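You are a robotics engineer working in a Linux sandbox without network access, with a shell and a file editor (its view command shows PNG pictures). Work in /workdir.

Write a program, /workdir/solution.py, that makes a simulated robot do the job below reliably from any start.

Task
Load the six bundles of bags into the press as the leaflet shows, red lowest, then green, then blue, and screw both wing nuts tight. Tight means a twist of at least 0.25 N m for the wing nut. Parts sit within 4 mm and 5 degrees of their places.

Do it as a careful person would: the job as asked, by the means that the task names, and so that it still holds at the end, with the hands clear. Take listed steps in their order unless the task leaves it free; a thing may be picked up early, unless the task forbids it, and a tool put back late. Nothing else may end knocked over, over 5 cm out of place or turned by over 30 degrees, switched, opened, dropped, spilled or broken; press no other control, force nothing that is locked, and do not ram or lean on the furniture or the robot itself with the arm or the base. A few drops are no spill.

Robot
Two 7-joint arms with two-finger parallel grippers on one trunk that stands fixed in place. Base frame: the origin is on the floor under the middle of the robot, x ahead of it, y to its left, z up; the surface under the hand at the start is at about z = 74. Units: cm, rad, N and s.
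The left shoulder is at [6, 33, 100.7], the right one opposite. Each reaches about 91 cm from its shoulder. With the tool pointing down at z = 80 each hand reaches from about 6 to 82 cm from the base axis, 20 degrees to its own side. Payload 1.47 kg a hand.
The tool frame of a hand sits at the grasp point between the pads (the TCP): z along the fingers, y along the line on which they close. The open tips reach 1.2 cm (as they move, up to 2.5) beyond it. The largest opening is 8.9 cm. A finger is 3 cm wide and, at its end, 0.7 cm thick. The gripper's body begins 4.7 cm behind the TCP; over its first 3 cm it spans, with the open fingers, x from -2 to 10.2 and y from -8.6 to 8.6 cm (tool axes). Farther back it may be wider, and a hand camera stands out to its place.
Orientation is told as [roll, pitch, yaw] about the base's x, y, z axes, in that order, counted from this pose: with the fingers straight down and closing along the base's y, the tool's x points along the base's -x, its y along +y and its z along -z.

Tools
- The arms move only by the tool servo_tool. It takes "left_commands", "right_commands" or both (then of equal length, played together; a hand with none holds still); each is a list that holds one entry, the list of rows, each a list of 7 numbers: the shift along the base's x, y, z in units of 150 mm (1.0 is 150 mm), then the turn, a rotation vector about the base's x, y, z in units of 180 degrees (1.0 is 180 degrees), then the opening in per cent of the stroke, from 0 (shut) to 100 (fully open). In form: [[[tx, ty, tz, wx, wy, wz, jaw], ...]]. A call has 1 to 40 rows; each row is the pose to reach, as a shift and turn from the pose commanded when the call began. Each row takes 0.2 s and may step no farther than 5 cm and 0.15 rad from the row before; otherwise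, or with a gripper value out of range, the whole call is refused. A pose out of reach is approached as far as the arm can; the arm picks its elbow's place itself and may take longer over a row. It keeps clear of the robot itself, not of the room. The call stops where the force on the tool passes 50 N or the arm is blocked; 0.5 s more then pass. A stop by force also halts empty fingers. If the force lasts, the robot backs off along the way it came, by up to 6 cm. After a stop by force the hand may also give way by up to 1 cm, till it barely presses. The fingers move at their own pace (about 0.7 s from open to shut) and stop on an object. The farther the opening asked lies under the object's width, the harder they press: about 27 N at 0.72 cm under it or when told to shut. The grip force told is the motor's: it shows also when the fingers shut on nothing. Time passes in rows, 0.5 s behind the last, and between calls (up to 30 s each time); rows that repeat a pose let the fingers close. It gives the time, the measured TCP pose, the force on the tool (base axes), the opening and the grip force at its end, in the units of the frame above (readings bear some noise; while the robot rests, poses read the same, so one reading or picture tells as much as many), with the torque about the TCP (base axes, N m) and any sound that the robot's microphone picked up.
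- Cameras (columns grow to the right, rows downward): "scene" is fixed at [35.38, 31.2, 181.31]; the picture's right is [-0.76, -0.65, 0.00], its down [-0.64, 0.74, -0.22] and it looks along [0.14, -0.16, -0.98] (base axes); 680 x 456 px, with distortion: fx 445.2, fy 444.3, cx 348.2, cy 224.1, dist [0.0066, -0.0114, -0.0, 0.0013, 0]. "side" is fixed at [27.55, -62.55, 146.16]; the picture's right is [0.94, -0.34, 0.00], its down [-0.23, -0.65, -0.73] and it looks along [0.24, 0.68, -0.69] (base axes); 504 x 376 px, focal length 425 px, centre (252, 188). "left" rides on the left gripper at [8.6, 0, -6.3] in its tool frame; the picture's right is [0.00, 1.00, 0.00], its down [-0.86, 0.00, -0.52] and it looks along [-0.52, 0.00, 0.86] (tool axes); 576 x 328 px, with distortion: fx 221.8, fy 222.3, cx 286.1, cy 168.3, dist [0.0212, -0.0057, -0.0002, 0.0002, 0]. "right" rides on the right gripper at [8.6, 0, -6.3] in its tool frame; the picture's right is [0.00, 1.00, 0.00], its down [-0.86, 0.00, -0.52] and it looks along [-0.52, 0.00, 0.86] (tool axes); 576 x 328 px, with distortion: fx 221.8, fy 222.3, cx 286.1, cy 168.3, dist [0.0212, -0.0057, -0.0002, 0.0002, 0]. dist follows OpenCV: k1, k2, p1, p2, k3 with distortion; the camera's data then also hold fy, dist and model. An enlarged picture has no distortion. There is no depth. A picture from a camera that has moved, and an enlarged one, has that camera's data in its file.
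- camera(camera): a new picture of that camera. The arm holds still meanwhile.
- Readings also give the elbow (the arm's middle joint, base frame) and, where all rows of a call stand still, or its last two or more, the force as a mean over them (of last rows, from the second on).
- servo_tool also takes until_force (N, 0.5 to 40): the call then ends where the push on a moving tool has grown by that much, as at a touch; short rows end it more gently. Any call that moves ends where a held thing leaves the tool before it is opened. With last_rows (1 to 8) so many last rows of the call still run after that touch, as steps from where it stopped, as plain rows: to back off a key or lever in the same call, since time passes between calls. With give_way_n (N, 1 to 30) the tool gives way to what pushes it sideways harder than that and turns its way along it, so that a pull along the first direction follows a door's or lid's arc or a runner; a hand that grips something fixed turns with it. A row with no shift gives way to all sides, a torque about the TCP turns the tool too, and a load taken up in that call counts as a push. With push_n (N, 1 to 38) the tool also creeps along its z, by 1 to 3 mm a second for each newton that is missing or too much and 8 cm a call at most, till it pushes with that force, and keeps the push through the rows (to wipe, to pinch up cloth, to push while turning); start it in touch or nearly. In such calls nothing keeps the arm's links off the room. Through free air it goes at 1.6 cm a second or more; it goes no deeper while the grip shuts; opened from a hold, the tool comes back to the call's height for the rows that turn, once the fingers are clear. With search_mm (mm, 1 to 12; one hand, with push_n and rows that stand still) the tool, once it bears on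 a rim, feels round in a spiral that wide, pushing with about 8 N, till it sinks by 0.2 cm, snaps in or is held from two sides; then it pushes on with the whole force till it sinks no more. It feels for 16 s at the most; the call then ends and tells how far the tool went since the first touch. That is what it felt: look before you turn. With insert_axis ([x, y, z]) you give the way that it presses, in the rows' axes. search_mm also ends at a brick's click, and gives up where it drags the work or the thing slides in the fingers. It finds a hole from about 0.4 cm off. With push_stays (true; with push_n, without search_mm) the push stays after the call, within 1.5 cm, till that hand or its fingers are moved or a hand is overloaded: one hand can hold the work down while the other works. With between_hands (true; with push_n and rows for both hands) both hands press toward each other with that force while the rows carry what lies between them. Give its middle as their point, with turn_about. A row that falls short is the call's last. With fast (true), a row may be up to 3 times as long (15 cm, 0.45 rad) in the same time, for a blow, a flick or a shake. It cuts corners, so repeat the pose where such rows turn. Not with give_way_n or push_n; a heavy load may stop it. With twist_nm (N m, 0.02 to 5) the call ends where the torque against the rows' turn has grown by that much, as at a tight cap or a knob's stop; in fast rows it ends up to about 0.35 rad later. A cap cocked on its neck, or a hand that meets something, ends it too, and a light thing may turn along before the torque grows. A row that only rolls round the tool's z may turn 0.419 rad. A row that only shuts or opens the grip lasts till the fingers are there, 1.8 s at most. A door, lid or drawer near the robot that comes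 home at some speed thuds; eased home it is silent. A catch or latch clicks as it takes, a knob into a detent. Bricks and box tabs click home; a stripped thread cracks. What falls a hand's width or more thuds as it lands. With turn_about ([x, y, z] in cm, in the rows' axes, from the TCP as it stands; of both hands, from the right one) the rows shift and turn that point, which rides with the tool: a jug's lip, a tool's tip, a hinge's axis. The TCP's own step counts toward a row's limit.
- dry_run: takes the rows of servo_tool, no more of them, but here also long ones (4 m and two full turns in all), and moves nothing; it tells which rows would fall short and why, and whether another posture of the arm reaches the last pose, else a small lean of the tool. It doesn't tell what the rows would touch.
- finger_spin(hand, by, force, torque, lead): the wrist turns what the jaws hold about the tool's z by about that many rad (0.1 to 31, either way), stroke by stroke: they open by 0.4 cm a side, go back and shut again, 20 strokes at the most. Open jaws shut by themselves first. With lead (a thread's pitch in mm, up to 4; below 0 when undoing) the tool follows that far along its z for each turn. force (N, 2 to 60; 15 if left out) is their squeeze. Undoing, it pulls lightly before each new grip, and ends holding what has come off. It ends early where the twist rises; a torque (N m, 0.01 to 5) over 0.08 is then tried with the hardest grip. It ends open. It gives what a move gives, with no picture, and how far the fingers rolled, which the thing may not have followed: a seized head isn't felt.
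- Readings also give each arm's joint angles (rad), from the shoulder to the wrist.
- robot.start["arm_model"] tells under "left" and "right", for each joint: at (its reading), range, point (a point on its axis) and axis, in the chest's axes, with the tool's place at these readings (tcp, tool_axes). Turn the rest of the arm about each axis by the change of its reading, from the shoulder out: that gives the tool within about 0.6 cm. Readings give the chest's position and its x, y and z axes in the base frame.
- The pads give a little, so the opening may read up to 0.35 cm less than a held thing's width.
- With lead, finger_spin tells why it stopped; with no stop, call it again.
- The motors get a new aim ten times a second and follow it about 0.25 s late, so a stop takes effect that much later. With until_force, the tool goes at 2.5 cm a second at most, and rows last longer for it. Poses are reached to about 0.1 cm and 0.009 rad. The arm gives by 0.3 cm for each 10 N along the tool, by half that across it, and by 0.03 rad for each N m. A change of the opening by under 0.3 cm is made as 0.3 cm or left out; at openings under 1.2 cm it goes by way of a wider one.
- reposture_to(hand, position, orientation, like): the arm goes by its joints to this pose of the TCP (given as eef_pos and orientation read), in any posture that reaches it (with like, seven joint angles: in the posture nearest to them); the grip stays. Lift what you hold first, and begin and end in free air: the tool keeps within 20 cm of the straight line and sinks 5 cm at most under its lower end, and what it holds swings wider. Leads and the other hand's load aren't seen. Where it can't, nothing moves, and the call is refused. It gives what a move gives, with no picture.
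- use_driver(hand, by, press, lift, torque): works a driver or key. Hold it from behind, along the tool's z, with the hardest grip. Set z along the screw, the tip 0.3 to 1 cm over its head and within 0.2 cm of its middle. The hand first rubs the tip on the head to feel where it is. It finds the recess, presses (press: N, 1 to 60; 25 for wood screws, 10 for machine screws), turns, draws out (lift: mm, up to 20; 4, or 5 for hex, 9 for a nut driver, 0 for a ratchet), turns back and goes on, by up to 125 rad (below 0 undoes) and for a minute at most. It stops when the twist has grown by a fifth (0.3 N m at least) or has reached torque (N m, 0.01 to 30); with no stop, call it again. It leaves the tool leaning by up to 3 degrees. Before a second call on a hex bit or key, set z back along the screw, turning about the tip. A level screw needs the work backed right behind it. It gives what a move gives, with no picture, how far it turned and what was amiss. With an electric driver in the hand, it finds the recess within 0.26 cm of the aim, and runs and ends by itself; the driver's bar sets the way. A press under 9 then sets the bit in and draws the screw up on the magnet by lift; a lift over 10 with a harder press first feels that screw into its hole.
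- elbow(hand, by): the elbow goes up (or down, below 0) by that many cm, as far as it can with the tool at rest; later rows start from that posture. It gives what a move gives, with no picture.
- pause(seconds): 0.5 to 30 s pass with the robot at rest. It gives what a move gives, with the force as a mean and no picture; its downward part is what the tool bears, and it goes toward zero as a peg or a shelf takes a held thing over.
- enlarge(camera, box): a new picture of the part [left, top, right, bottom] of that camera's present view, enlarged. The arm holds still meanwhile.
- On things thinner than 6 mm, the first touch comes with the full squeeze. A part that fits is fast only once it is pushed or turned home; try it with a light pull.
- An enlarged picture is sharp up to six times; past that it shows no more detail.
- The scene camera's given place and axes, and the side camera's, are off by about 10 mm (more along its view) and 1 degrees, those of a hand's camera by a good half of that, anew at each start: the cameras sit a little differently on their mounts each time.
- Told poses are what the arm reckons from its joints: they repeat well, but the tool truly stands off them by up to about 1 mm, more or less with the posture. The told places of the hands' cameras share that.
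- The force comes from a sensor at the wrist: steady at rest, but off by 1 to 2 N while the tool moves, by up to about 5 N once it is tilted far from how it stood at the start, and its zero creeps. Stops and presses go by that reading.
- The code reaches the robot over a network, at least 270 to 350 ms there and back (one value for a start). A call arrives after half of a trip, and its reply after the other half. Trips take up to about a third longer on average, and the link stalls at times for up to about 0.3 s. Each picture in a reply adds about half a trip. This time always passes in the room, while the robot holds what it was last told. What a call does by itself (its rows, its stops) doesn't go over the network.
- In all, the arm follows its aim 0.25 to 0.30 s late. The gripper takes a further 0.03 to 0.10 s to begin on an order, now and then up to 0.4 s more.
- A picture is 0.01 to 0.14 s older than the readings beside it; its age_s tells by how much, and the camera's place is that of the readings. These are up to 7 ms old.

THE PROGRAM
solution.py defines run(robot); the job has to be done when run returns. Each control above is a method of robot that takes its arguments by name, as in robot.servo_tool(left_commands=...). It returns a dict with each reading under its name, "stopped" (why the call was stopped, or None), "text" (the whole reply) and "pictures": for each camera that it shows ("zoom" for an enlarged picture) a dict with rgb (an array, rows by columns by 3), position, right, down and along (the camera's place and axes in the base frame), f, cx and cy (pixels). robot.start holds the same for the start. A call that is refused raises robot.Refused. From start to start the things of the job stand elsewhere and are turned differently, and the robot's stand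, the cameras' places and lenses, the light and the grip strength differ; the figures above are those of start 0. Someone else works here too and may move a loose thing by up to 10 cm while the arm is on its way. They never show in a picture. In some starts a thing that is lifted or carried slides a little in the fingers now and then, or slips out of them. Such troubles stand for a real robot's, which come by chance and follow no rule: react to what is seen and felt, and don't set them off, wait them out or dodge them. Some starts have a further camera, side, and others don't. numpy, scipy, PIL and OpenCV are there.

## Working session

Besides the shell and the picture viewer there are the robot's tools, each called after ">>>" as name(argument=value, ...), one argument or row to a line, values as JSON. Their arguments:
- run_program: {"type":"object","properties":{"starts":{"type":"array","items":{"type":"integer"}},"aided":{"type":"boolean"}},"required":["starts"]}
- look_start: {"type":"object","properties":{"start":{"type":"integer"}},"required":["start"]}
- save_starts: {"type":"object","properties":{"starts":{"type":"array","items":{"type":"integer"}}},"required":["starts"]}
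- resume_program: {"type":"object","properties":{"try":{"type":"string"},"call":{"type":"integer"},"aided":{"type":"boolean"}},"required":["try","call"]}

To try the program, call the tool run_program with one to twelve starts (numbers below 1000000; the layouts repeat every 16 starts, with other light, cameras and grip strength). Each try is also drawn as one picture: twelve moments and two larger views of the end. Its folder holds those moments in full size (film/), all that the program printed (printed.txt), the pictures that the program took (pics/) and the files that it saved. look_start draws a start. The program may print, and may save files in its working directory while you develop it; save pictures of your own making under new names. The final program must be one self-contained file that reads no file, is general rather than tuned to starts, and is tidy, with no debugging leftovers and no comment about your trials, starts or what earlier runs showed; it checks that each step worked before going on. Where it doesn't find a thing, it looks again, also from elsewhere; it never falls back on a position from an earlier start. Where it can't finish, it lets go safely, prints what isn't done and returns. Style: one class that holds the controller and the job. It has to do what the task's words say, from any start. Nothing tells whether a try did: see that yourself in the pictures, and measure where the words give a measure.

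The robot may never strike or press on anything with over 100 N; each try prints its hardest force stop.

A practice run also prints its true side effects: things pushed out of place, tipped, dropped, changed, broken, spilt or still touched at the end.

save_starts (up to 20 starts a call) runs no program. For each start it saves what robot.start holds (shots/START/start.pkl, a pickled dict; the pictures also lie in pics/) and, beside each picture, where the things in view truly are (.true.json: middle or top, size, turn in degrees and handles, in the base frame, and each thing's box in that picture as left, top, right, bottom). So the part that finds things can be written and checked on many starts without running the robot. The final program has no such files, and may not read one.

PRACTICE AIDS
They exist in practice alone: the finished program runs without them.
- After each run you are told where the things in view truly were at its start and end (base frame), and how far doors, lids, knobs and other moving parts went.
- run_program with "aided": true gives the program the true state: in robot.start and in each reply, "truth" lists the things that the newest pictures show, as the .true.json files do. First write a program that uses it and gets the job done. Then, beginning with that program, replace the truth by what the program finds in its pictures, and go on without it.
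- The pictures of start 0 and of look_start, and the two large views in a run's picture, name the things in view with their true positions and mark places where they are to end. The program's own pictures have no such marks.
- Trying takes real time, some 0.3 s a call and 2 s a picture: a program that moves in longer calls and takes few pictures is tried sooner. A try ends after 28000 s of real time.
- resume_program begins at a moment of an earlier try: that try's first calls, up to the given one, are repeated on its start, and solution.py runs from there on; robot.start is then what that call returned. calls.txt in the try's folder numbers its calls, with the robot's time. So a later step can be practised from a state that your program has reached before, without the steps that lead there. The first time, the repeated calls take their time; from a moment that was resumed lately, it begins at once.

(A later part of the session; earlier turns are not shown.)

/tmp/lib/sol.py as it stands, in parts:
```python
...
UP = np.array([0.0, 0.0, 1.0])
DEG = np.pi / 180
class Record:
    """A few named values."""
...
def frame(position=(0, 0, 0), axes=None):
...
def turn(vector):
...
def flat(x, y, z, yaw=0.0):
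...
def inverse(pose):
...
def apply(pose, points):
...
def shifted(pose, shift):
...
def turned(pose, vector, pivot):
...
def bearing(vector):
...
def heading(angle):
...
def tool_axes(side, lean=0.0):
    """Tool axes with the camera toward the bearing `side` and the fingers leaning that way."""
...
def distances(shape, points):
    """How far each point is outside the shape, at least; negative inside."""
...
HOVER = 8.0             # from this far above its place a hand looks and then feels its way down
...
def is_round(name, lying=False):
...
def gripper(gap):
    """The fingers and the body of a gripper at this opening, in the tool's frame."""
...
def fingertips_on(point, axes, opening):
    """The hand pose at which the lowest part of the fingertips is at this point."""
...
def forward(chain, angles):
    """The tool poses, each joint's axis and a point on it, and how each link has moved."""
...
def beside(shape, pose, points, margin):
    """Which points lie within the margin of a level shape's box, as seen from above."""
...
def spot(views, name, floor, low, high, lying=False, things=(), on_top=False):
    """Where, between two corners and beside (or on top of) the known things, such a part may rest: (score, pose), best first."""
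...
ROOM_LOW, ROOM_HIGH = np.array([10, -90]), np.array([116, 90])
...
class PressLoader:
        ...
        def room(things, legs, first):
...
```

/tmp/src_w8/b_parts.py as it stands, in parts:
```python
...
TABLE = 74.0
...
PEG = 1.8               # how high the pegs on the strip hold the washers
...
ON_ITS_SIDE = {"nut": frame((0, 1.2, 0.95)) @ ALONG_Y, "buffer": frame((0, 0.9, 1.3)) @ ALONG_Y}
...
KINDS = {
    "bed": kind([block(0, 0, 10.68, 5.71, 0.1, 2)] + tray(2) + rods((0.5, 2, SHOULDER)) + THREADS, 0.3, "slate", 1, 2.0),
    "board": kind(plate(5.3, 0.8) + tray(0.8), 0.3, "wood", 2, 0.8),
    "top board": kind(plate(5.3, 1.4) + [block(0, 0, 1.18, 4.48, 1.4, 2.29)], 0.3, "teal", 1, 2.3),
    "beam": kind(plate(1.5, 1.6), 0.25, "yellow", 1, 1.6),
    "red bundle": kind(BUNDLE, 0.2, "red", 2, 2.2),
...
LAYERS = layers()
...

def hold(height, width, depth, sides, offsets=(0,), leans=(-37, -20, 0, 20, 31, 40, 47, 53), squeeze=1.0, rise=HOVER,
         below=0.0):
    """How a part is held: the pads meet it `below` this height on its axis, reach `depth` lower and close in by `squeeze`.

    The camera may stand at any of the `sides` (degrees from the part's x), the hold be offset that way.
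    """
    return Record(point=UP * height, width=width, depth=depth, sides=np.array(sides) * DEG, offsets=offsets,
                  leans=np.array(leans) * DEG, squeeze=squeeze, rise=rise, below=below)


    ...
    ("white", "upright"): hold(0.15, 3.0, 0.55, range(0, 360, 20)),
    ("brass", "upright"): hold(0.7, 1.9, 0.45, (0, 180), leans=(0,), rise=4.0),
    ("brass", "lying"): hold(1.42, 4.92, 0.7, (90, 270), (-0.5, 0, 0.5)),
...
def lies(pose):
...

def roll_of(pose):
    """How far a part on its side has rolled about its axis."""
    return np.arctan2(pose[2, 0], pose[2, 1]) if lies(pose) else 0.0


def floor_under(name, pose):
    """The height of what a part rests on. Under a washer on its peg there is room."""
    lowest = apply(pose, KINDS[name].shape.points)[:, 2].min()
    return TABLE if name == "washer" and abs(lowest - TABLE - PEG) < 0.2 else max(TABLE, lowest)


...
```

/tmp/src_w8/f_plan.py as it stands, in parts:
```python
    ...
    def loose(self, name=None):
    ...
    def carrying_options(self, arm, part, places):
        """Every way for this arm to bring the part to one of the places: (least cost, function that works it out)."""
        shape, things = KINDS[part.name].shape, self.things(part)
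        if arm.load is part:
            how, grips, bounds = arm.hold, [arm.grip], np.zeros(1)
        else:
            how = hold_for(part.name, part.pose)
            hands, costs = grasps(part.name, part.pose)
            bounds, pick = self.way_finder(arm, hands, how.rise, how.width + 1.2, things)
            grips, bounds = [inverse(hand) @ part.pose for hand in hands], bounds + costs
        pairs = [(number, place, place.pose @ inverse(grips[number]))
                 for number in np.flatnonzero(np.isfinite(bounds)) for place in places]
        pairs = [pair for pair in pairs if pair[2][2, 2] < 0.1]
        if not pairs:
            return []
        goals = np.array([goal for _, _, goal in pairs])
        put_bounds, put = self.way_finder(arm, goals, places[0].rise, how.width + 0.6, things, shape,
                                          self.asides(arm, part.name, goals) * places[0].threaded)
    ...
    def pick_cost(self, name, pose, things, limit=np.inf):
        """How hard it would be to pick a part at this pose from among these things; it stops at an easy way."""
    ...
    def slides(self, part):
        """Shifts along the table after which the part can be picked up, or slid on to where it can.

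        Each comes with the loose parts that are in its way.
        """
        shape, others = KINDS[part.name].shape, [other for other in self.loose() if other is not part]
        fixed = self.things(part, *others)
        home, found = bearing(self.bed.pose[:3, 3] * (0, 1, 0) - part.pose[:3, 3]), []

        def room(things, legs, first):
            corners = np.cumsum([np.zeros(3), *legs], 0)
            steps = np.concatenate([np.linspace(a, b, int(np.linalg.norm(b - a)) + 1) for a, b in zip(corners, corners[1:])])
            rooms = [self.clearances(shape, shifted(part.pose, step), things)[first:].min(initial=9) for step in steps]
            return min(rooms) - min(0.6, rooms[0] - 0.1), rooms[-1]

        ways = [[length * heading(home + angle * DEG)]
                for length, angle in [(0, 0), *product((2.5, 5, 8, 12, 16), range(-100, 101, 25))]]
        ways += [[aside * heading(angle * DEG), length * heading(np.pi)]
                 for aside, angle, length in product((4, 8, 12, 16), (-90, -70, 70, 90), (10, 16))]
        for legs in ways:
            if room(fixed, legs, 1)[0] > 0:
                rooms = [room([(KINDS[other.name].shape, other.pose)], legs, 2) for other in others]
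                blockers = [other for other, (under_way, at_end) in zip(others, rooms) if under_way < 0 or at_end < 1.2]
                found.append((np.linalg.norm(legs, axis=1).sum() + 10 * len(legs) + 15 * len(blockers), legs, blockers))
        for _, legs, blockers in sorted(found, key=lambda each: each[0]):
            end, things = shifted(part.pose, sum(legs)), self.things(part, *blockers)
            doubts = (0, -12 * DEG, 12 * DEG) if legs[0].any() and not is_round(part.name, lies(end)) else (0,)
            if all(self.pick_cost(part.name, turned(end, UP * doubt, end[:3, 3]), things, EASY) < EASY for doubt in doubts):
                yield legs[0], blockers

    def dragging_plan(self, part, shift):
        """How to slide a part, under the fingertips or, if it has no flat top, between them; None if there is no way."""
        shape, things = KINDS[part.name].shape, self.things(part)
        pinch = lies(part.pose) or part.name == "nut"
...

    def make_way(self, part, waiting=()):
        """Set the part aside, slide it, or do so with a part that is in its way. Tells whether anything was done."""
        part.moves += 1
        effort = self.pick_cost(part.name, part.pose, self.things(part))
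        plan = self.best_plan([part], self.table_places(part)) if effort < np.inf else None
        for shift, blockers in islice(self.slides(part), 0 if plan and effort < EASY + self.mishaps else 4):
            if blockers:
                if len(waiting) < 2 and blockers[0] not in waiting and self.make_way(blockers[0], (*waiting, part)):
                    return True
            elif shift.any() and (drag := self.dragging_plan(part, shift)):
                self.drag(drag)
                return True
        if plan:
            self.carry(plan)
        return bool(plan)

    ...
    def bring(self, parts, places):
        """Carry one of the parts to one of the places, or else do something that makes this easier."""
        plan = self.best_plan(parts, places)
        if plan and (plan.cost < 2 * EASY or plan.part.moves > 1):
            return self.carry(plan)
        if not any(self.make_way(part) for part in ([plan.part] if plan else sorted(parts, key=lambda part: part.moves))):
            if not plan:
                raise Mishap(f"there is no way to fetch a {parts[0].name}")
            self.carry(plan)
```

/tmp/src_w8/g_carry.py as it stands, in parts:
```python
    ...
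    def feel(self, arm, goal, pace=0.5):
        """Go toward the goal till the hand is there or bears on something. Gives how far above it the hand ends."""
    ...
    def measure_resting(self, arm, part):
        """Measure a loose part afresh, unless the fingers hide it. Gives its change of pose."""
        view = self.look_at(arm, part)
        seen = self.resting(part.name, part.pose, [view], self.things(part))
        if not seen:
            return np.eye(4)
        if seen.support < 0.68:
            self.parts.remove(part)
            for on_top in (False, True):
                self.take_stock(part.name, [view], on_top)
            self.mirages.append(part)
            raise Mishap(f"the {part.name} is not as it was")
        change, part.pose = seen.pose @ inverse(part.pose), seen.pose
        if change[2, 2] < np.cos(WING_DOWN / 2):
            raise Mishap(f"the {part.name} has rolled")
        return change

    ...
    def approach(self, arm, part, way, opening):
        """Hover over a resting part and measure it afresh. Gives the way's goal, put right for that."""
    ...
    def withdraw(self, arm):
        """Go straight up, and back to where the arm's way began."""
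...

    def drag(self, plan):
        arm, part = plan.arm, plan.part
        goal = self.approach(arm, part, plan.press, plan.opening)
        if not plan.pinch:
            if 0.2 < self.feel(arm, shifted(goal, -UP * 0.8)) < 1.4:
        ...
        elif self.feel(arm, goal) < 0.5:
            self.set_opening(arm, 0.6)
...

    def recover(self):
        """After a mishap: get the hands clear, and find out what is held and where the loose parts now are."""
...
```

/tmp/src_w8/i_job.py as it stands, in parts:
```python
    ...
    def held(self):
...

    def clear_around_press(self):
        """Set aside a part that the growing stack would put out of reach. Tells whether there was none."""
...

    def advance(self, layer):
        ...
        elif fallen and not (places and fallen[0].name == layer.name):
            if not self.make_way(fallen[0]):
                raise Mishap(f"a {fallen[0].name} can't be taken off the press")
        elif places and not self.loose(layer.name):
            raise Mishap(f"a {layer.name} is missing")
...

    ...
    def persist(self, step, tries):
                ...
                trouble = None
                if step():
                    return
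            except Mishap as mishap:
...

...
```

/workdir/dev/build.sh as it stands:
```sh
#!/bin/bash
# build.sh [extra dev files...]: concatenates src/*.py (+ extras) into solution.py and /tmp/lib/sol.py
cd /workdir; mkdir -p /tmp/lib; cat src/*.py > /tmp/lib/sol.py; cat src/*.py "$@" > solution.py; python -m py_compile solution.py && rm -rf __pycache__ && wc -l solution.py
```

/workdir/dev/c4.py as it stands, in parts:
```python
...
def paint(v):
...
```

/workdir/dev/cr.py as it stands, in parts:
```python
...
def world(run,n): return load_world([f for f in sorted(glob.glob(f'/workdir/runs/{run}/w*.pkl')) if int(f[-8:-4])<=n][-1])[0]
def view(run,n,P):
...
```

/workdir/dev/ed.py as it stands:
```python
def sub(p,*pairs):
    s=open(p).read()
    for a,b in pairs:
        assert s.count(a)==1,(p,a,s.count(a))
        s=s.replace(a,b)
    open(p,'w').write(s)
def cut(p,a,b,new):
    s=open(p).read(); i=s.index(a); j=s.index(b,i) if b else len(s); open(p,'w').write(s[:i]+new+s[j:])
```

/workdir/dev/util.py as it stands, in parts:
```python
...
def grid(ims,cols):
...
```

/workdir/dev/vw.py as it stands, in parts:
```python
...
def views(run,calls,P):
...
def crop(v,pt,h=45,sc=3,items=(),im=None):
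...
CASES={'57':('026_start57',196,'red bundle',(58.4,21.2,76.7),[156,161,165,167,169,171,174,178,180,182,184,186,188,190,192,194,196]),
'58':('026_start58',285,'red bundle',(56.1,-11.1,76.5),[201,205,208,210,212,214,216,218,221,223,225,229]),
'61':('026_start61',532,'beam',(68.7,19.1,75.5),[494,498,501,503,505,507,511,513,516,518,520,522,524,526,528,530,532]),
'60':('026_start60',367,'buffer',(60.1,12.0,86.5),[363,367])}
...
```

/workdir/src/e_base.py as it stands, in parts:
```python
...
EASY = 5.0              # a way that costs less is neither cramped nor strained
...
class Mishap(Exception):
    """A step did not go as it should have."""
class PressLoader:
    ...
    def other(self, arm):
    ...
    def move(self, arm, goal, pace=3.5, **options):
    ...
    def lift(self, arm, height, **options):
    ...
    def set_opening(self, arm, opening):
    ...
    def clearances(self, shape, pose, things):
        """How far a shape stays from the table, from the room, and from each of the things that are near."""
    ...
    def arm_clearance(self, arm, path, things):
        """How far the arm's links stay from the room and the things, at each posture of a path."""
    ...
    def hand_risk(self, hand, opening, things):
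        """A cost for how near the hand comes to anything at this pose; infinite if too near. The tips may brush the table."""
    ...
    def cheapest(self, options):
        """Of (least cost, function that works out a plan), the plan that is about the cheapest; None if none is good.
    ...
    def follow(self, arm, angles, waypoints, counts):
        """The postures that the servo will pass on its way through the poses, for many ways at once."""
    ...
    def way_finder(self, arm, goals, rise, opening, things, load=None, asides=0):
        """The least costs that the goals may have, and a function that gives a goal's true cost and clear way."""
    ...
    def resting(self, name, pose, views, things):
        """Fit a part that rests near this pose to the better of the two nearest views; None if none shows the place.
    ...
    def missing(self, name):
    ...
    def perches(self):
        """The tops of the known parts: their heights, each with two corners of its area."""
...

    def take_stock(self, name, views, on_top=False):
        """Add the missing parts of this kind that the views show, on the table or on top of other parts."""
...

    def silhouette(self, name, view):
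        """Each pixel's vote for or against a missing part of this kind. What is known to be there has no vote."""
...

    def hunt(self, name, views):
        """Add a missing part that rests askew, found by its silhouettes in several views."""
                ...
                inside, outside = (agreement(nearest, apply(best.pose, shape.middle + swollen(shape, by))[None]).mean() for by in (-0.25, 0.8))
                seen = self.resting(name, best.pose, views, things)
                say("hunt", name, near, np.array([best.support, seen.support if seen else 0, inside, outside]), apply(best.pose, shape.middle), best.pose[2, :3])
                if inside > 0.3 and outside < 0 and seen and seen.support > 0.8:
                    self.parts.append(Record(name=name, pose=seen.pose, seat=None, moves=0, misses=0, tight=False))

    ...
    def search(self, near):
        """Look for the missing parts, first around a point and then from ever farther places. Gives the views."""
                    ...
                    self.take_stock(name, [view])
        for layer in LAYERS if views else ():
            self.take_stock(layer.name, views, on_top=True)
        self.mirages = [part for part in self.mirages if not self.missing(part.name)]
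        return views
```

```bash
cd /workdir/dev; python - <<'E'
from ed import sub,cut
sub('../src/b_parts.py',('''def roll_of(pose):''','''def askew(name, pose):
    """Whether a part stands on its edge or leans so steeply that it has to be pushed over."""
    return pose[2, 2] < 0.87 and not (name in ON_ITS_SIDE and lies(pose))


def roll_of(pose):'''),
('''def floor_under(name, pose):
    """The height of what a part rests on. Under a washer on its peg there is room."""
    lowest = apply(pose, KINDS[name].shape.points)[:, 2].min()
''','''def underside(name, pose):
    return apply(pose, KINDS[name].shape.points)[:, 2].min()


def floor_under(name, pose):
    """The height of what a part rests on. Under a washer on its peg there is room."""
    lowest = underside(name, pose)
'''))
cut('../src/e_base.py','    def take_stock(','    def silhouette(','''    def note(self, name, pose):
        self.parts.append(Record(name=name, pose=pose, seat=None, moves=0, misses=0, tight=False))

    def take_stock(self, name, views):
        """Add the missing parts of this kind that the views show: on the table or, once the work has begun, on other parts."""
        shape, things, found = KINDS[name].shape, self.things(), []
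        floors = [(TABLE + z, (18, -75), (100, 70), False) for z in (0, PEG)[:1 + (name == "washer")]]
        floors += [(*perch, True) for perch in self.perches() if self.clutter is not None]
        strips = [part.pose for part in self.parts if part.name == "strip" and name == "washer"]
        for (floor, low, high, on_top), lying in product(floors, {False, name in ON_ITS_SIDE}) if self.missing(name) else ():
            for score, guess in spot(views, name, floor, low, high, lying, things, on_top):
                if score > 0.4 and (on_top or all((floor > TABLE) == beside(KINDS["strip"].shape, strip, guess[:3, 3], 0) for strip in strips)):
                    seen = self.resting(name, guess, views, things)
                    if seen and score * seen.support ** 2 > 0.4:
                        found.append((score * seen.support ** 2 - 0.1 * on_top, seen.pose))
                        say("found", name, floor, round(score, 2), round(seen.support, 2), seen.points, apply(seen.pose, shape.middle))
        for _, pose in sorted(found, key=lambda each: -each[0]):
            if self.missing(name) and all(np.linalg.norm(apply(pose, shape.middle) - apply(part.pose, shape.middle)) > 2.5
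                                          for part in self.parts + self.mirages if part.name == name):
                self.note(name, pose)

''')
sub('../src/e_base.py',('''                seen = self.resting(name, best.pose, views, things)
                say("hunt"''','''                seen = self.resting(name, shifted(best.pose, UP * (TABLE - underside(name, best.pose))), views, things)
                say("hunt"'''),
('''                    self.parts.append(Record(name=name, pose=seen.pose, seat=None, moves=0, misses=0, tight=False))''','''                    self.note(name, seen.pose)'''),
('''        for layer in LAYERS if views else ():
            self.take_stock(layer.name, views, on_top=True)
''','''            for name in KINDS if number % 4 == 0 and len(views) > 3 and self.clutter is not None else ():
                if self.missing(name):
                    self.hunt(name, views)
'''))
sub('../src/g_carry.py',('''            self.parts.remove(part)
            for on_top in (False, True):
                self.take_stock(part.name, [view], on_top)
''','''            self.parts.remove(part)
            self.take_stock(part.name, [view])
'''))
E
./build.sh; cat > q5.py <<'E'
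from vw import *
import re,os
sol.say=lambda *a: L.append(' '.join(map(str,a)))
for run in sys.argv[1:]:
    lines=open(f'/workdir/runs/{run}/log.txt').read().split('\n'); shots=[]; name=None; n=0
    for i,l in enumerate(lines):
        if l[:1].isdigit():
            n=int(l.split()[0])
            if l.split()[1]=='camera': shots.append(n)
        if l.startswith('## MISHAP'):
            shots=[]; name=1 if ('test drop' in l or 'left the tool' in l or 'not in the fingers' in l) else None
        if l.startswith('## dump') and 'recover' in l and name and shots:
            name=None; P=world(run,n); part=P.parts[-1]
            if part.seat is not None or any(P.missing(x.name) for x in LAYERS): print(run,n,'old: not found'); continue
            P.parts.remove(part); nxt=next((x for x in lines[i:] if x.startswith(f'## fit {part.name} sup')),'')
            L=[]; t=time.time(); V=[]
            for k,v in enumerate(views(run,shots[:8],P)):
                V.append(v); P.take_stock(part.name,[v])
                if k==4 and P.missing(part.name): P.hunt(part.name,V)
                if not P.missing(part.name): break
            sh=KINDS[part.name].shape; old=apply(part.pose,sh.middle)
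            new=None if P.missing(part.name) else apply(P.parts[-1].pose,sh.middle)
            same=new is not None and np.linalg.norm(new-old)<0.5
            if not same or len(L)>1 or k+1!=len(shots):
                print(run,n,part.name,'views',len(shots),'->',k+1,'same' if same else f'DIFF {old} {new}',round(time.time()-t,1),nxt[7:].split('vs')[-1][:30] if 'vs' in nxt else '')
                if not same: print('     '+'\n     '.join(L))
E
cd ../runs; R=$(ls -d 026_start*); cd ../dev; (python q5.py $(echo $R | cut -d' ' -f1-5) > /tmp/o1 2>&1 &  python q5.py $(echo $R | cut -d' ' -f6-) > /tmp/o2 2>&1; wait); cat /tmp/o1 /tmp/o2
```

```text
1949 solution.py
026_start48 488 buffer views 1 -> 1 DIFF [63.777 23.533 75.3  ] [63.25  22.939 77.3  ] 4.2  truth [ 0.02 -0.   -0.05] yaw
     found buffer 76.0 0.53 0.88 50 [63.25  22.939 77.3  ]
026_start57 196 old: not found
026_start58 52 buffer views 1 -> 1 same 4.9  truth [ 0.08 -0.01  0.05] yaw
026_start58 151 red bundle views 1 -> 1 same 4.8  truth [ 0.18 -0.11 -1.89] yaw
026_start58 229 red bundle views 12 -> 5 DIFF [ 56.154 -11.903  75.086] [ 56.319 -11.322  76.514] 21.5  truth [ 0.14 -0.16 -1.38] yaw
     hunt red bundle [ 58.4 -11.6  78.4] [ 0.687  1.     0.662 -0.646] [ 56.293 -11.304  76.762] [ 1.     0.004 -0.013]
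026_start59 386 buffer views 1 -> 1 same 5.9  truth [-0.03  0.03 -0.03] yaw
026_start59 563 nut views 1 -> 1 same 29.3  truth [-0.13 -0.03  0.18] yaw
026_start60 367 buffer views 2 -> 1 DIFF [58.08  12.932 75.299] [60.314 12.344 86.498] 4.6 
     found buffer 85.6 0.9 0.98 122 [60.314 12.344 86.498]
026_start61 71 red bundle views 1 -> 1 same 4.1  truth [-0.04 -0.04 -0.12] yaw
026_start61 532 old: not found
026_start63 421 blue bundle views 17 -> 1 same 10.1  truth [ 0.08 -0.02 -0.23] yaw
026_start63 481 blue bundle views 17 -> 1 DIFF [66.465  9.443 83.206] [67.027  9.531 83.501] 9.3  truth [ 0.02  0.11 -0.43] yaw
     found blue bundle 82.1 0.91 1.0 266 [67.031  9.579 83.245]
     found blue bundle 79.4 0.65 0.99 70 [67.526 10.259 80.495]
     found blue bundle 79.9 0.59 0.97 371 [66.951  9.556 83.593]
     found blue bundle 81.1 0.95 1.0 266 [67.027  9.531 83.501]
     found blue bundle 81.1 0.95 1.0 266 [67.027  9.531 83.501]
026_start64 87 buffer views 1 -> 1 same 7.9  truth [ 0.07 -0.01 -0.01] yaw
026_start64 235 red bundle views 1 -> 1 DIFF [54.639 28.146 75.122] [54.601 27.503 77.305] 7.4  truth [-0.48  0.18 -1.75] yaw
     found red bundle 76.2 0.84 0.81 341 [54.601 27.503 77.305]
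     found red bundle 76.2 0.84 0.81 341 [54.588 27.499 77.304]
026_start64 623 buffer views 1 -> 1 same 9.5  truth [-0.02  0.08 -0.03] yaw
026_start64 676 washer views 5 -> 3 same 7.0  truth [ 0.33 -0.13  0.15] yaw
026_start64 741 washer views 1 -> 1 DIFF [ 73.568 -11.657  75.948] [ 73.564 -11.49   74.549] 1.6  truth [-0.19  0.18  0.15] yaw
     found washer 74.4 0.8 0.83 88 [ 73.564 -11.49   74.549]
026_start68 403 beam views 1 -> 1 DIFF [70.138 20.322 74.788] [70.554 20.616 74.801] 6.8  truth [  5.9  -14.22 -26.82] 
     found beam 74.0 0.89 0.83 352 [70.554 20.616 74.801]
026_start68 446 buffer views 1 -> 1 same 3.9  truth [-0.03  0.01  0.  ] yaw
026_start68 487 buffer views 1 -> 1 DIFF [ 66.364 -10.309  75.297] [ 67.062 -10.129  75.299] 8.2  truth [ 0.02 -0.02  0.04] yaw
     found buffer 74.0 0.76 0.75 127 [ 66.631 -10.275  74.901]
     found buffer 74.0 0.86 0.88 128 [ 67.062 -10.129  75.299]
     found buffer 78.1 0.51 0.91 91 [65.932 -1.664 79.398]
     found buffer 79.2 0.78 0.73 128 [67.032 -6.723 80.445]
     found buffer 85.6 0.56 0.91 127 [67.457 -2.943 87.053]
     found buffer 81.1 0.49 0.93 90 [65.834 -0.526 82.4  ]
     found buffer 78.1 0.51 0.91 91 [65.932 -1.664 79.398]
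     found buffer 82.1 0.46 1.0 83 [63.57  12.722 83.449]
     found buffer 81.1 0.49 0.93 90 [65.834 -0.526 82.4  ]
     found buffer 76.0 0.43 1.0 28 [64.883 -2.801 76.901]
     found buffer 76.0 0.4 1.0 20 [62.65  12.117 76.901]
     found buffer 76.0 0.84 0.72 127 [66.961 -8.851 77.296]
     found buffer 76.0 0.52 0.9 89 [65.695 -2.685 77.298]
     found buffer 76.0 0.41 0.99 83 [66.084  7.391 77.302]
026_start68 555 buffer views 17 -> 1 same 5.4  truth [-0.03  0.02 -0.  ] yaw
```

```bash
cd /workdir/dev; cat > q6.py <<'E'
from vw import *
ims=[]
for run,n,name,fl,ly in (('026_start48',488,'buffer',74,True),('026_start64',741,'washer',75.8,False)):
    P=world(run,n); part=P.parts.pop(); 
    shots=[int(l.split()[0]) for l in open(f'/workdir/runs/{run}/log.txt') if l[0].isdigit() and l.split()[1]=='camera' and int(l.split()[0])<=n]
    v=views(run,shots[-1:],P)[0]; sh=KINDS[name].shape; pt=apply(part.pose,sh.middle)
    for s,g in spot([v],name,fl,(18,-75),(100,70),ly,P.things()):
        r=P.resting(name,g,[v],P.things()); print(name,round(s,2),apply(g,sh.middle),r and (r.support,r.points))
    ims+=[crop(v,pt,25,6,[(sh,part.pose)]),crop(v,pt,25,6,im=paint(v))]
    w=view(run,shots[-1],P); print(p6(inverse(w.pose)@v.pose),np.abs(w.rgb.astype(int)-v.rgb).mean())
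cv2.imwrite('/tmp/a.png',grid(ims,4))
E
python q6.py
```

```text
buffer 0.61 [63.703 23.453 75.3  ] (np.float64(0.6981132075471698), 53)
buffer 0.3 [93.703 50.703 75.3  ] (np.float64(0.1484375), 128)
buffer 0.27 [90.203 50.703 75.3  ] (np.float64(0.2440944881889764), 127)
[ 0.19  -0.029  0.005] [-0.04 -0.07  0.07] 0.0
washer 0.76 [ 73.373 -11.377  75.95 ] (np.float64(0.72), 100)
washer 0.45 [79.123 -1.627 75.95 ] (np.float64(0.6226415094339622), 106)
washer 0.44 [57.123 38.623 75.95 ] (np.float64(0.5), 68)
washer 0.38 [57.123 35.873 75.95 ] None
washer 0.35 [94.873 -2.127 75.95 ] (np.float64(0.4392523364485981), 107)
washer 0.32 [67.123 -6.377 75.95 ] (np.float64(1.0), 103)
[-0.279  0.018 -0.023] [ 0.11  0.05 -0.1 ] 0.0
```

View /tmp/a.png

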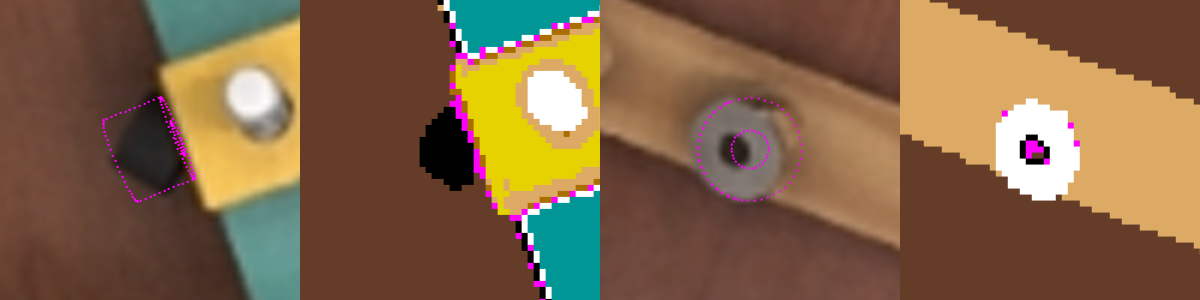

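```bash
cd /workdir/dev; python - <<'E'
from ed import sub,cut
sub('../src/e_base.py',('''    def note(self, name, pose):''','''    def borne(self, name, pose):
        """Whether a part at this pose would have a known part under its middle, and be sunk into none."""
        shape = KINDS[name].shape
        points = np.r_[apply(pose, shape.points), [(*apply(pose, shape.middle)[:2], underside(name, pose))]]
        gaps = np.min([distances(other, apply(inverse(place), points)) for other, place in self.things()], 0)
        return np.mean(gaps < -0.3) < 0.1 and gaps[-1] < 0.1 + 0.15 * shape.radius

    def note(self, name, pose):'''),
('''                if score > 0.4 and (on_top or all((floor > TABLE) == beside(KINDS["strip"].shape, strip, guess[:3, 3], 0) for strip in strips)):
''','''                pegged = [beside(KINDS["strip"].shape, strip, guess[:3, 3], 0) for strip in strips]
                if score > 0.4 and (self.borne(name, guess) if on_top else (floor <= TABLE) not in pegged):
'''),
('''        self.parts.append(Record(name=name, pose=pose, seat=None, moves=0, misses=0, tight=False))
''','''        self.parts.append(Record(name=name, pose=pose, seat=None, moves=0, misses=0, tight=False))

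    def doubt(self, part):
        """Forget where a part is. It is taken to be there again only once it has been sought elsewhere."""
        self.parts.remove(part)
        self.mirages.append(part)
'''))
sub('../src/g_carry.py',('''            self.parts.remove(part)
            self.take_stock(part.name, [view])
            self.mirages.append(part)
''','''            self.parts.remove(part)
            self.take_stock(part.name, [view])
            self.mirages.append(part)
'''))
cut('../src/f_plan.py','        for _, legs, blockers in sorted(found','    def make_way(','''        for doubt, limit in ((12 * DEG, EASY), (0, 2 * EASY)):
            for _, legs, blockers in sorted(found, key=lambda each: each[0]):
                end, things = shifted(part.pose, sum(legs)), self.things(part, *blockers)
                turns = {0, -doubt, doubt} if legs[0].any() and not is_round(part.name, lies(end)) else {0}
                if (blockers or legs[0].any()) and all(
                        self.pick_cost(part.name, turned(end, UP * angle, end[:3, 3]), things, limit) < limit for angle in turns):
                    yield legs[0], blockers

    def stroke_options(self, part, hands, costs, shift, opening, manner):
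        """The ways in which an arm can come down to one of the hand poses and make this shift from there."""
        things, options = self.things(part), []

        def work_out(arm, way, number):
            down = way(number)
            if down.cost == np.inf:
                return down
            end = shifted(down.goal, shift)
            waypoints = [pose[None] for pose in (down.goal, end, shifted(end, UP * HOVER), down.high)]
            (path,), (cost,) = self.follow(arm, down.path[-1:], waypoints, (6, 3, 5))
            cost += costs[number] + down.cost + max(self.hand_risk(hand, opening, things) for hand in forward(arm.chain, path)[0])
            return Record(arm=arm, part=part, down=down, shift=shift, opening=opening, manner=manner,
                          cost=cost if self.arm_clearance(arm, path, things).min() > 1.2 else np.inf)

        for arm in self.arms if len(hands) else ():
            bounds, way = self.way_finder(arm, np.array(hands), HOVER, opening, things)
            options += [(bound, partial(work_out, arm, way, number)) for number, bound in enumerate(bounds + costs)]
        return options

    def dragging_options(self, part, shift):
        """The ways to slide a part under the fingertips or, if it has no flat top, between them."""
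        shape, pinch = KINDS[part.name].shape, lies(part.pose) or part.name == "nut"
        point = apply(part.pose, shape.middle)
        point[2] = floor_under(part.name, part.pose) + (0.1 if pinch else shape.size[2])
        opening = 2 * shape.radius + 0.6 if pinch else 2.4 if "bundle" in part.name else 0
        sides, leans = np.array(list(product(np.arange(16) * np.pi / 8, np.array([-35, -20, 0, 20, 35, 45, 53]) * DEG))).T
        hands = [fingertips_on(point, tool_axes(bearing(part.pose[:3, 0]) + side, lean), min(opening, 2.4))
                 for side, lean in zip(sides, leans)]
        return self.stroke_options(part, hands, 1.5 * np.abs(np.sin(2 * sides)) * pinch, shift, opening, "pinch" if pinch else "press")

    def pushing_options(self, part, shift, height, cost=0.0):
        """The ways to push a part with the shut fingers, their tips at this height."""
        shape, way = KINDS[part.name].shape, flat(0, 0, 0, bearing(shift))
        points, middle = apply(inverse(way) @ part.pose, shape.points), apply(inverse(way) @ part.pose, shape.middle)
        back = points[(np.abs(points[:, 1] - middle[1]) < 2.5) & (points[:, 2] > height - 0.5), 0].min(initial=middle[0])
        hands, costs = [], []
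        for side, lean, roll in product(np.arange(12) * np.pi / 6, np.array([-35, 0, 25, 45]) * DEG, np.array([-25, 0, 25]) * DEG):
            hand = frame(axes=tool_axes(side, lean) @ turn([roll, 0, 0]))
            tips = apply(hand, gripper(0).fingers.points)
            lowest = tips[:, 2].min()
            tips = tips[tips[:, 2] - lowest < points[:, 2].max() - height + 0.3]
            front = tips[tips[:, 0] > tips[:, 0].max() - 0.4].mean(0)
            hands.append(way @ shifted(hand, (back - 0.6 - tips[:, 0].max(), middle[1] - front[1], height - lowest)))
            costs.append(cost + lean ** 2 + 3 * roll ** 2 + abs(np.sin(2 * side)) + 0.5 * abs(np.cos(side)))
        return self.stroke_options(part, hands, np.array(costs), shift + 0.6 * way[:3, 0], 0, "push")

    def sliding_plan(self, part, shift):
        """How to slide a part along the table: by dragging it or, where there is no room for that, by pushing."""
        return self.cheapest(self.dragging_options(part, shift)) or self.cheapest(
            self.pushing_options(part, shift * min(1, 6 / np.linalg.norm(shift)), floor_under(part.name, part.pose) + 0.15))

    def toppling_plan(self, part):
        """How to push over a part that is askew, best toward where one of its faces looks and where there is room."""
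        shape, things, options = KINDS[part.name].shape, self.things(part), []
        top = apply(part.pose, shape.points)[:, 2].max()
        for angle in np.arange(8) * np.pi / 4:
            shift = np.clip(top - TABLE, 3, 5) * heading(bearing(part.pose[:3, 2]) + angle)
            rooms = [self.clearances(shape, shifted(part.pose, share * shift), things)[1:].min() for share in (0.5, 1)]
            cost = 4 * abs(np.sin(angle)) + 3 * np.maximum(0, 1 - np.array(rooms)).sum()
            options += self.pushing_options(part, shift, max(top - 1, TABLE + 0.15), cost)
        return self.cheapest(options)

''')
sub('../src/f_plan.py',('''            elif shift.any() and (drag := self.dragging_plan(part, shift)):
                self.drag(drag)
''','''            elif sliding := self.sliding_plan(part, shift):
                self.slide(sliding)
'''),('''            if not plan:
                raise Mishap(f"there is no way to fetch''','''            if not plan:
                self.doubt(parts[0])
                raise Mishap(f"there is no way to fetch'''),
("product((4, 8, 12, 16), (-90, -70, 70, 90), (10, 16))","product((4, 8, 12, 16, 20), (-90, -70, 70, 90), (10, 16))"))
cut('../src/g_carry.py','    def drag(','    def recover(','''    def slide(self, plan):
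        """Drag or push a part, and see where it has got to."""
        arm, part, middle = plan.arm, plan.part, KINDS[plan.part.name].shape.middle
        goal = self.approach(arm, part, plan.down, plan.opening)
        if plan.manner == "press":
            if 0.2 < self.feel(arm, shifted(goal, -UP * 0.8)) < 1.4:
                self.move(arm, shifted(self.pose(arm), plan.shift), pace=0.5, push_n=4, insert_axis=[0, 0, -1])
        elif self.feel(arm, goal) < 0.5:
            if plan.manner == "pinch":
                self.set_opening(arm, 0.6)
                self.lift(arm, 0.25)
            self.move(arm, shifted(self.pose(arm), plan.shift), pace=0.5, until_force=6)
            self.set_opening(arm, plan.opening)
        self.withdraw(arm)
        self.parts.remove(part)
        before = apply(part.pose, middle)
        self.search(before + plan.shift)
        if any(np.linalg.norm(apply(other.pose, middle) - before) < 0.3 * np.linalg.norm(plan.shift) for other in self.loose(part.name)):
            raise Mishap(f"the {part.name} did not slide along")

''')
sub('../src/i_job.py',('''    def clear_around_press(self):''','''    def lay_flat(self):
        """Push over a part that has come to rest askew. Tells whether there was none."""
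        for part in self.loose():
            if askew(part.name, part.pose) and not self.held():
                plan = self.toppling_plan(part)
                if not plan:
                    self.doubt(part)
                    raise Mishap(f"a {part.name} can't be laid flat")
                self.slide(plan)
                return False
        return True

    def clear_around_press(self):'''),
("                if step():\n","                if self.lay_flat() and step():\n"),
('''            if not self.make_way(fallen[0]):
''','''            if not self.make_way(fallen[0]):
                self.doubt(fallen[0])
'''))
E
./build.sh; python names.py; cat > q7.py <<'E'
from vw import *
ims=[]
def show(P,pl,tag):
    if not pl: print(tag,'NO PLAN'); return
    g=pl.down.goal; print(tag,pl.manner,pl.arm.side,round(pl.cost,1),'shift',pl.shift,'z',g[:3,2],'y',g[:3,1],'at',g[:3,3])
    G=gripper(round(pl.opening,1)); im=top(P,9,[(G.fingers,g),(G.fingers,shifted(g,pl.shift)),(G.body,g)])
    c=pl.part.pose[:3,3]; ims.append(cv2.getRectSubPix(im,(380,380),(float((ROOM_HIGH[1]-20-c[1])*9),float((ROOM_HIGH[0]-c[0])*9))))
for k in ('57','58','61'):
    run,n,name,pt,calls=CASES[k]; P=world(run,n); P.hunt(name,views(run,calls[:5],P)); t=time.time()
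    show(P,P.toppling_plan(P.parts[-1]),k); print('   ',round(time.time()-t,1))
for run,n,name in (('026_start48',525,'buffer'),('026_start68',795,'nut'),('026_start63',510,'blue bundle')):
    P=world(run,n); t=time.time()
    part=P.loose(name)[-1]; print(run,part.pose[:3,3],P.pick_cost(part.name,part.pose,P.things(part)))
    for s,b in islice(P.slides(part),4):
        if b: print('  blockers',[x.name for x in b],s); continue
        pl=P.sliding_plan(part,s); show(P,pl,f'  {s} {time.time()-t:.0f}s')
        if pl: break
cv2.imwrite('/tmp/a.png',grid(ims,3))
E
python q7.py
```

```text
2015 solution.py
unknown self attrs set()
unused methods {'__init__'}
undefined {'say'}
unused {None, '_'}
hunt red bundle [58.4 22.  76.8] [ 0.793  0.979  0.487 -0.22 ] [58.448 21.782 76.582] [0.911 0.002 0.413]
57 push left 4.5 shift [ 4.086 -3.829  0.   ] z [ 0.  0. -1.] y [-0.73   0.684  0.   ] at [53.612 25.807 80.907]
    6.0
hunt red bundle [ 58.4 -11.6  78.4] [ 0.687  1.     0.662 -0.646] [ 56.293 -11.304  76.762] [ 1.     0.004 -0.013]
58 push right 4.0 shift [ 5.584 -0.417  0.   ] z [ 0.  0. -1.] y [-0.997  0.075  0.   ] at [ 49.588 -10.819  80.503]
    6.1
hunt beam [66.4 22.  76.8] [ 0.611  0.986  0.681 -0.573] [68.905 19.181 75.77 ] [-0.074 -0.997  0.03 ]
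61 push left 6.2 shift [3.956 3.351 0.   ] z [ 0.092 -0.762 -0.641] y [-0.885 -0.358  0.299] at [66.387 18.292 80.387]
    5.2
026_start48 [63.242 22.696 75.28 ] inf
  [-0.051  5.     0.   ] 7s NO PLAN
  [-2.16  4.51  0.  ] 10s NO PLAN
  [-0.082  8.     0.   ] 13s NO PLAN
  [-3.455  7.215  0.   ] 16s NO PLAN
026_start68 [75.294 -3.209 74.006] inf
026_start63 [ 82.635 -28.193  73.982] inf
  [  6.84  -18.794   0.   ] 2s press right 1.4 shift [  6.84  -18.794   0.   ] z [ 0.657 -0.455 -0.602] y [-0.569 -0.822  0.   ] at [ 81.718 -27.556  78.925]
```

View /tmp/a.png

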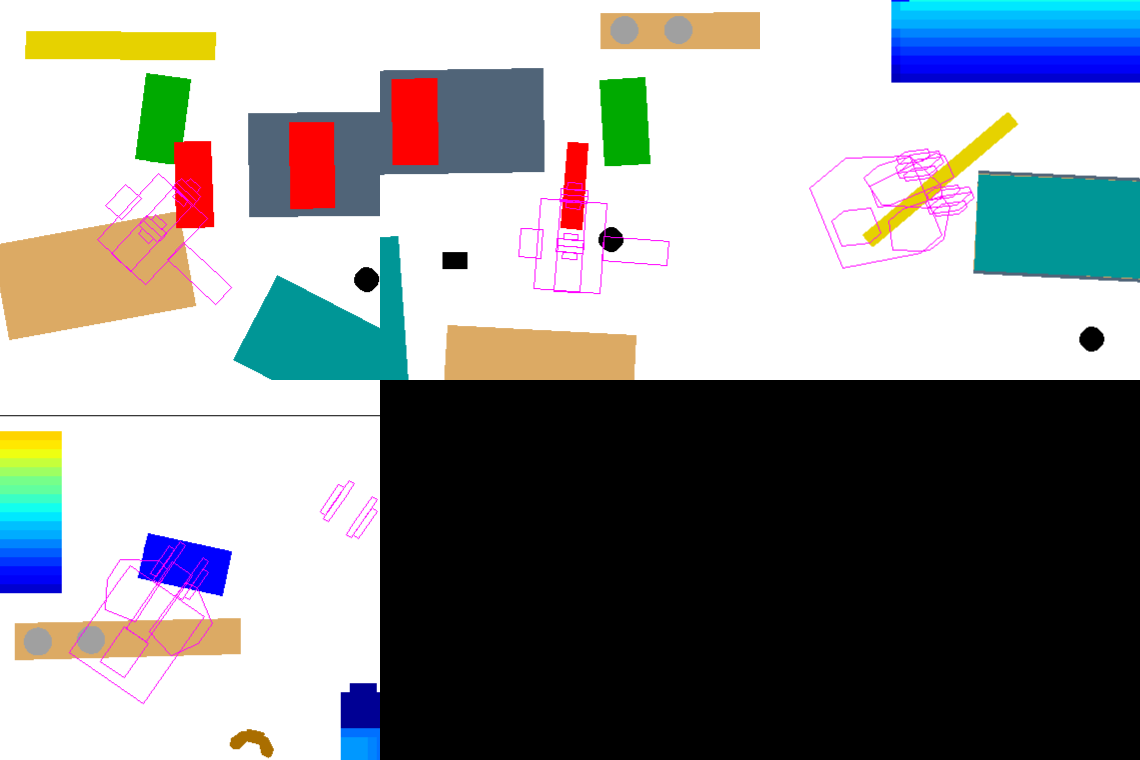

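```bash
cd /workdir/dev; cat > q8.py <<'E'
from vw import *
ims=[]
for run,n,name in (('026_start48',525,'buffer'),('026_start68',795,'nut'),('020_start47',9999,'buffer')):
    P=world(run,n); part=P.loose(name)[-1]; im=top(P,7); c=part.pose[:3,3]; print(c,inverse(P.bed.pose)[:3]@part.pose[:,3],P.clearances(KINDS[name].shape,part.pose,P.things(part)),[(p.name,p.pose[:3,3].round(1)) for p in P.loose()])
    ims.append(cv2.getRectSubPix(im,(400,400),(float((ROOM_HIGH[1]-20-c[1])*7),float((ROOM_HIGH[0]-c[0])*7))))
cv2.imwrite('/tmp/a.png',grid(ims,3))
E
python q8.py
```

```text
[63.242 22.696 75.28 ] [11.805 -0.678  1.28 ] [-0.02  13.07   0.143  1.684] [('washer', array([ 74.6, -12.3,  75.8])), ('washer', array([74.7, -6.3, 75.8])), ('nut', array([ 81.1, -20.7,  74.9])), ('nut', array([83.8, -7.3, 74.9])), ('buffer', array([63.2, 22.7, 75.3]))]
[75.294 -3.209 74.006] [ -5.045 -14.697   0.006] [0.006 2.001 1.481] [('nut', array([75.3, -3.2, 74. ]))]
[76.818 -3.267 73.997] [ -8.567 -11.878  -0.003] [-0.003  1.382] [('washer', array([ 74. , -11.9,  75.8])), ('washer', array([ 74.2, -17.7,  75.8])), ('nut', array([ 64. , -36. ,  74.9])), ('nut', array([ 50.6, -29.8,  75. ])), ('buffer', array([76.8, -3.3, 74. ]))]
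```

View /tmp/a.png

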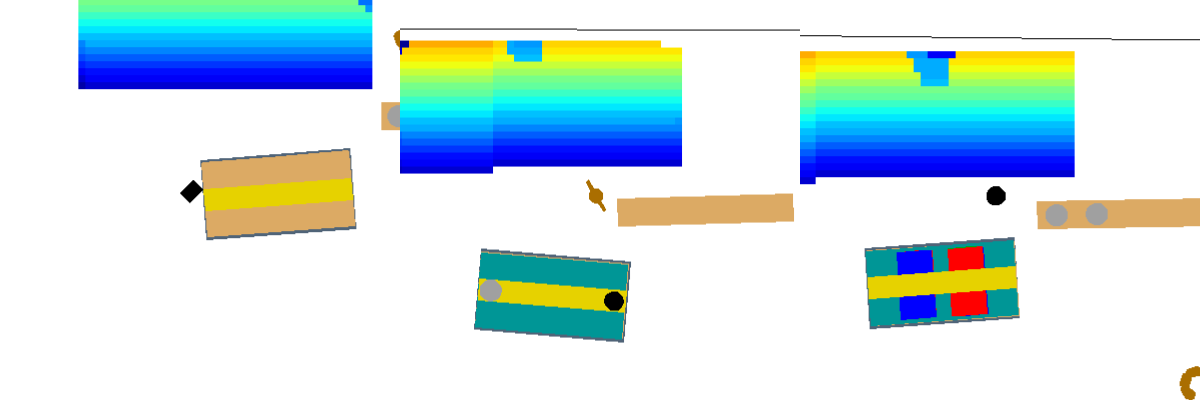

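```bash
cd /workdir/dev; python - <<'E'
from ed import sub,cut
sub('../src/b_parts.py',('hold(0.7, 1.9, 0.45, (0, 180), leans=(0,), rise=4.0)','hold(0.7, 1.9, 0.6, (-12, 0, 12, 168, 180, 192))'),
('''squeeze=1.0, rise=HOVER,
         below=0.0):''','''squeeze=1.0, below=0.0):'''),(' rise=rise, below=below)',' below=below)'))
sub('../src/f_plan.py',("self.way_finder(arm, hands, how.rise, how.width + 1.2, things)\n            grips","self.way_finder(arm, hands, HOVER, how.width + 1.2, things)\n            grips"),
("self.way_finder(arm, hands, how.rise, how.width","self.way_finder(arm, hands, HOVER, how.width"))
cut('../src/f_plan.py','        ways = [[length','    def stroke_options(','''        ways = [[length * heading(home + angle * DEG)]
                for length, angle in [(0, 0), *product((2.5, 5, 8, 12, 16), range(-100, 101, 25))]]
        ways += [[aside * heading(angle * DEG), length * heading(np.pi)]
                 for aside, angle, length in product((4, 8, 12, 16, 20), (-120, -90, -70, 70, 90, 120), (10, 16))]
        for legs in ways:
            if room(fixed, legs, 1)[0] > 0:
                rooms = [room([(KINDS[other.name].shape, other.pose)], legs, 2) for other in others]
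                blockers = [other for other, (under_way, at_end) in zip(others, rooms) if under_way < 0 or at_end < 1.2]
                cost = np.linalg.norm(legs, axis=1).sum() + 10 * len(legs) + 15 * len(blockers) + 3 * max(0, legs[0][0])
                if blockers or legs[0].any():
                    found += [(cost, legs, blockers, 12 * DEG, EASY), (cost + 25, legs, blockers, 0, 2 * EASY)]
        for _, legs, blockers, twist, limit in sorted(found, key=lambda each: each[0]):
            end, things = shifted(part.pose, sum(legs)), self.things(part, *blockers)
            twists = {0, -twist, twist} if legs[0].any() and not is_round(part.name, lies(end)) else {0}
            if all(self.pick_cost(part.name, turned(end, UP * angle, end[:3, 3]), things, limit) < limit for angle in twists):
                yield legs[0], blockers

''')
sub('../src/f_plan.py',("0 if plan and effort < EASY + self.mishaps else 4)","0 if plan and effort < EASY + self.mishaps else 4 if plan else 16)"),
('''            cost = 4 * abs(np.sin(angle)) + 3 * np.maximum(0, 1 - np.array(rooms)).sum()
''','''            cost = 5 * abs(np.sin(angle)) + 1.5 * np.maximum(0, (0.5, 2.5) - np.array(rooms)).sum()
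'''))
sub('q7.py',("('026_start63',510,'blue bundle')):","('026_start63',510,'blue bundle'),('020_start47',9999,'buffer')):"),("slides(part),4)","slides(part),16)"),("grid(ims,3)","grid(ims,4)"),("(380,380)","(300,340)"))
E
grep -n "\.rise" ../src/*.py | grep -v "way\.rise" ; ./build.sh; python q7.py
```

```text
../src/f_plan.py:54:        put_bounds, put = self.way_finder(arm, goals, places[0].rise, how.width + 0.6, things, shape,
2014 solution.py
hunt red bundle [58.4 22.  76.8] [ 0.793  0.979  0.487 -0.22 ] [58.448 21.782 76.582] [0.911 0.002 0.413]
57 push left 6.3 shift [ 0.182 -5.597  0.   ] z [ 0.  0. -1.] y [ 0.032 -0.999  0.   ] at [58.418 25.213 80.907]
    6.4
hunt red bundle [ 58.4 -11.6  78.4] [ 0.687  1.     0.662 -0.646] [ 56.293 -11.304  76.762] [ 1.     0.004 -0.013]
58 push right 6.6 shift [0.417 5.584 0.   ] z [ 0.  0. -1.] y [-0.075 -0.997  0.   ] at [ 56.086 -14.447  80.503]
    6.0
hunt beam [66.4 22.  76.8] [ 0.611  0.986  0.681 -0.573] [68.905 19.181 75.77 ] [-0.074 -0.997  0.03 ]
61 push left 6.7 shift [3.956 3.351 0.   ] z [ 0.092 -0.762 -0.641] y [-0.885 -0.358  0.299] at [66.387 18.292 80.387]
    5.1
026_start48 [63.242 22.696 75.28 ] inf
  [-0.051  5.     0.   ] 7s NO PLAN
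  [-2.16  4.51  0.  ] 10s NO PLAN
  [-0.082  8.     0.   ] 14s NO PLAN
  [-3.455  7.215  0.   ] 16s NO PLAN
  [-6.181  5.079  0.   ] 19s NO PLAN
  [-0.123 11.999  0.   ] 22s NO PLAN
  [-5.183 10.823  0.   ] 25s NO PLAN
  [-9.271  7.619  0.   ] 27s NO PLAN
  [-11.622   2.987   0.   ] 29s NO PLAN
  [-0.164 15.999  0.   ] 32s NO PLAN
  [-6.911 14.431  0.   ] 34s NO PLAN
  [-12.362  10.158   0.   ] 36s NO PLAN
  [-15.497   3.982   0.   ] 38s NO PLAN
  [0. 4. 0.] 40s NO PLAN
  [-2.     3.464  0.   ] 43s NO PLAN
  [-0.026  2.5    0.   ] 45s NO PLAN
026_start68 [75.294 -3.209 74.006] inf
  [1.273 4.835 0.   ] 10s NO PLAN
  [ 0. 20.  0.] 13s push right 6.3 shift [0.  6.6 0. ] z [ 0.174  0.543 -0.821] y [0.874 0.298 0.383] at [75.314 -7.903 77.023]
026_start63 [ 82.635 -28.193  73.982] inf
  [-1.582  4.743  0.   ] 2s press right 0.4 shift [-1.582  4.743  0.   ] z [ 0.482  0.311 -0.819] y [-0.542  0.841  0.   ] at [ 82.449 -28.312  79.137]
020_start47 [76.818 -3.267 73.997] inf
```

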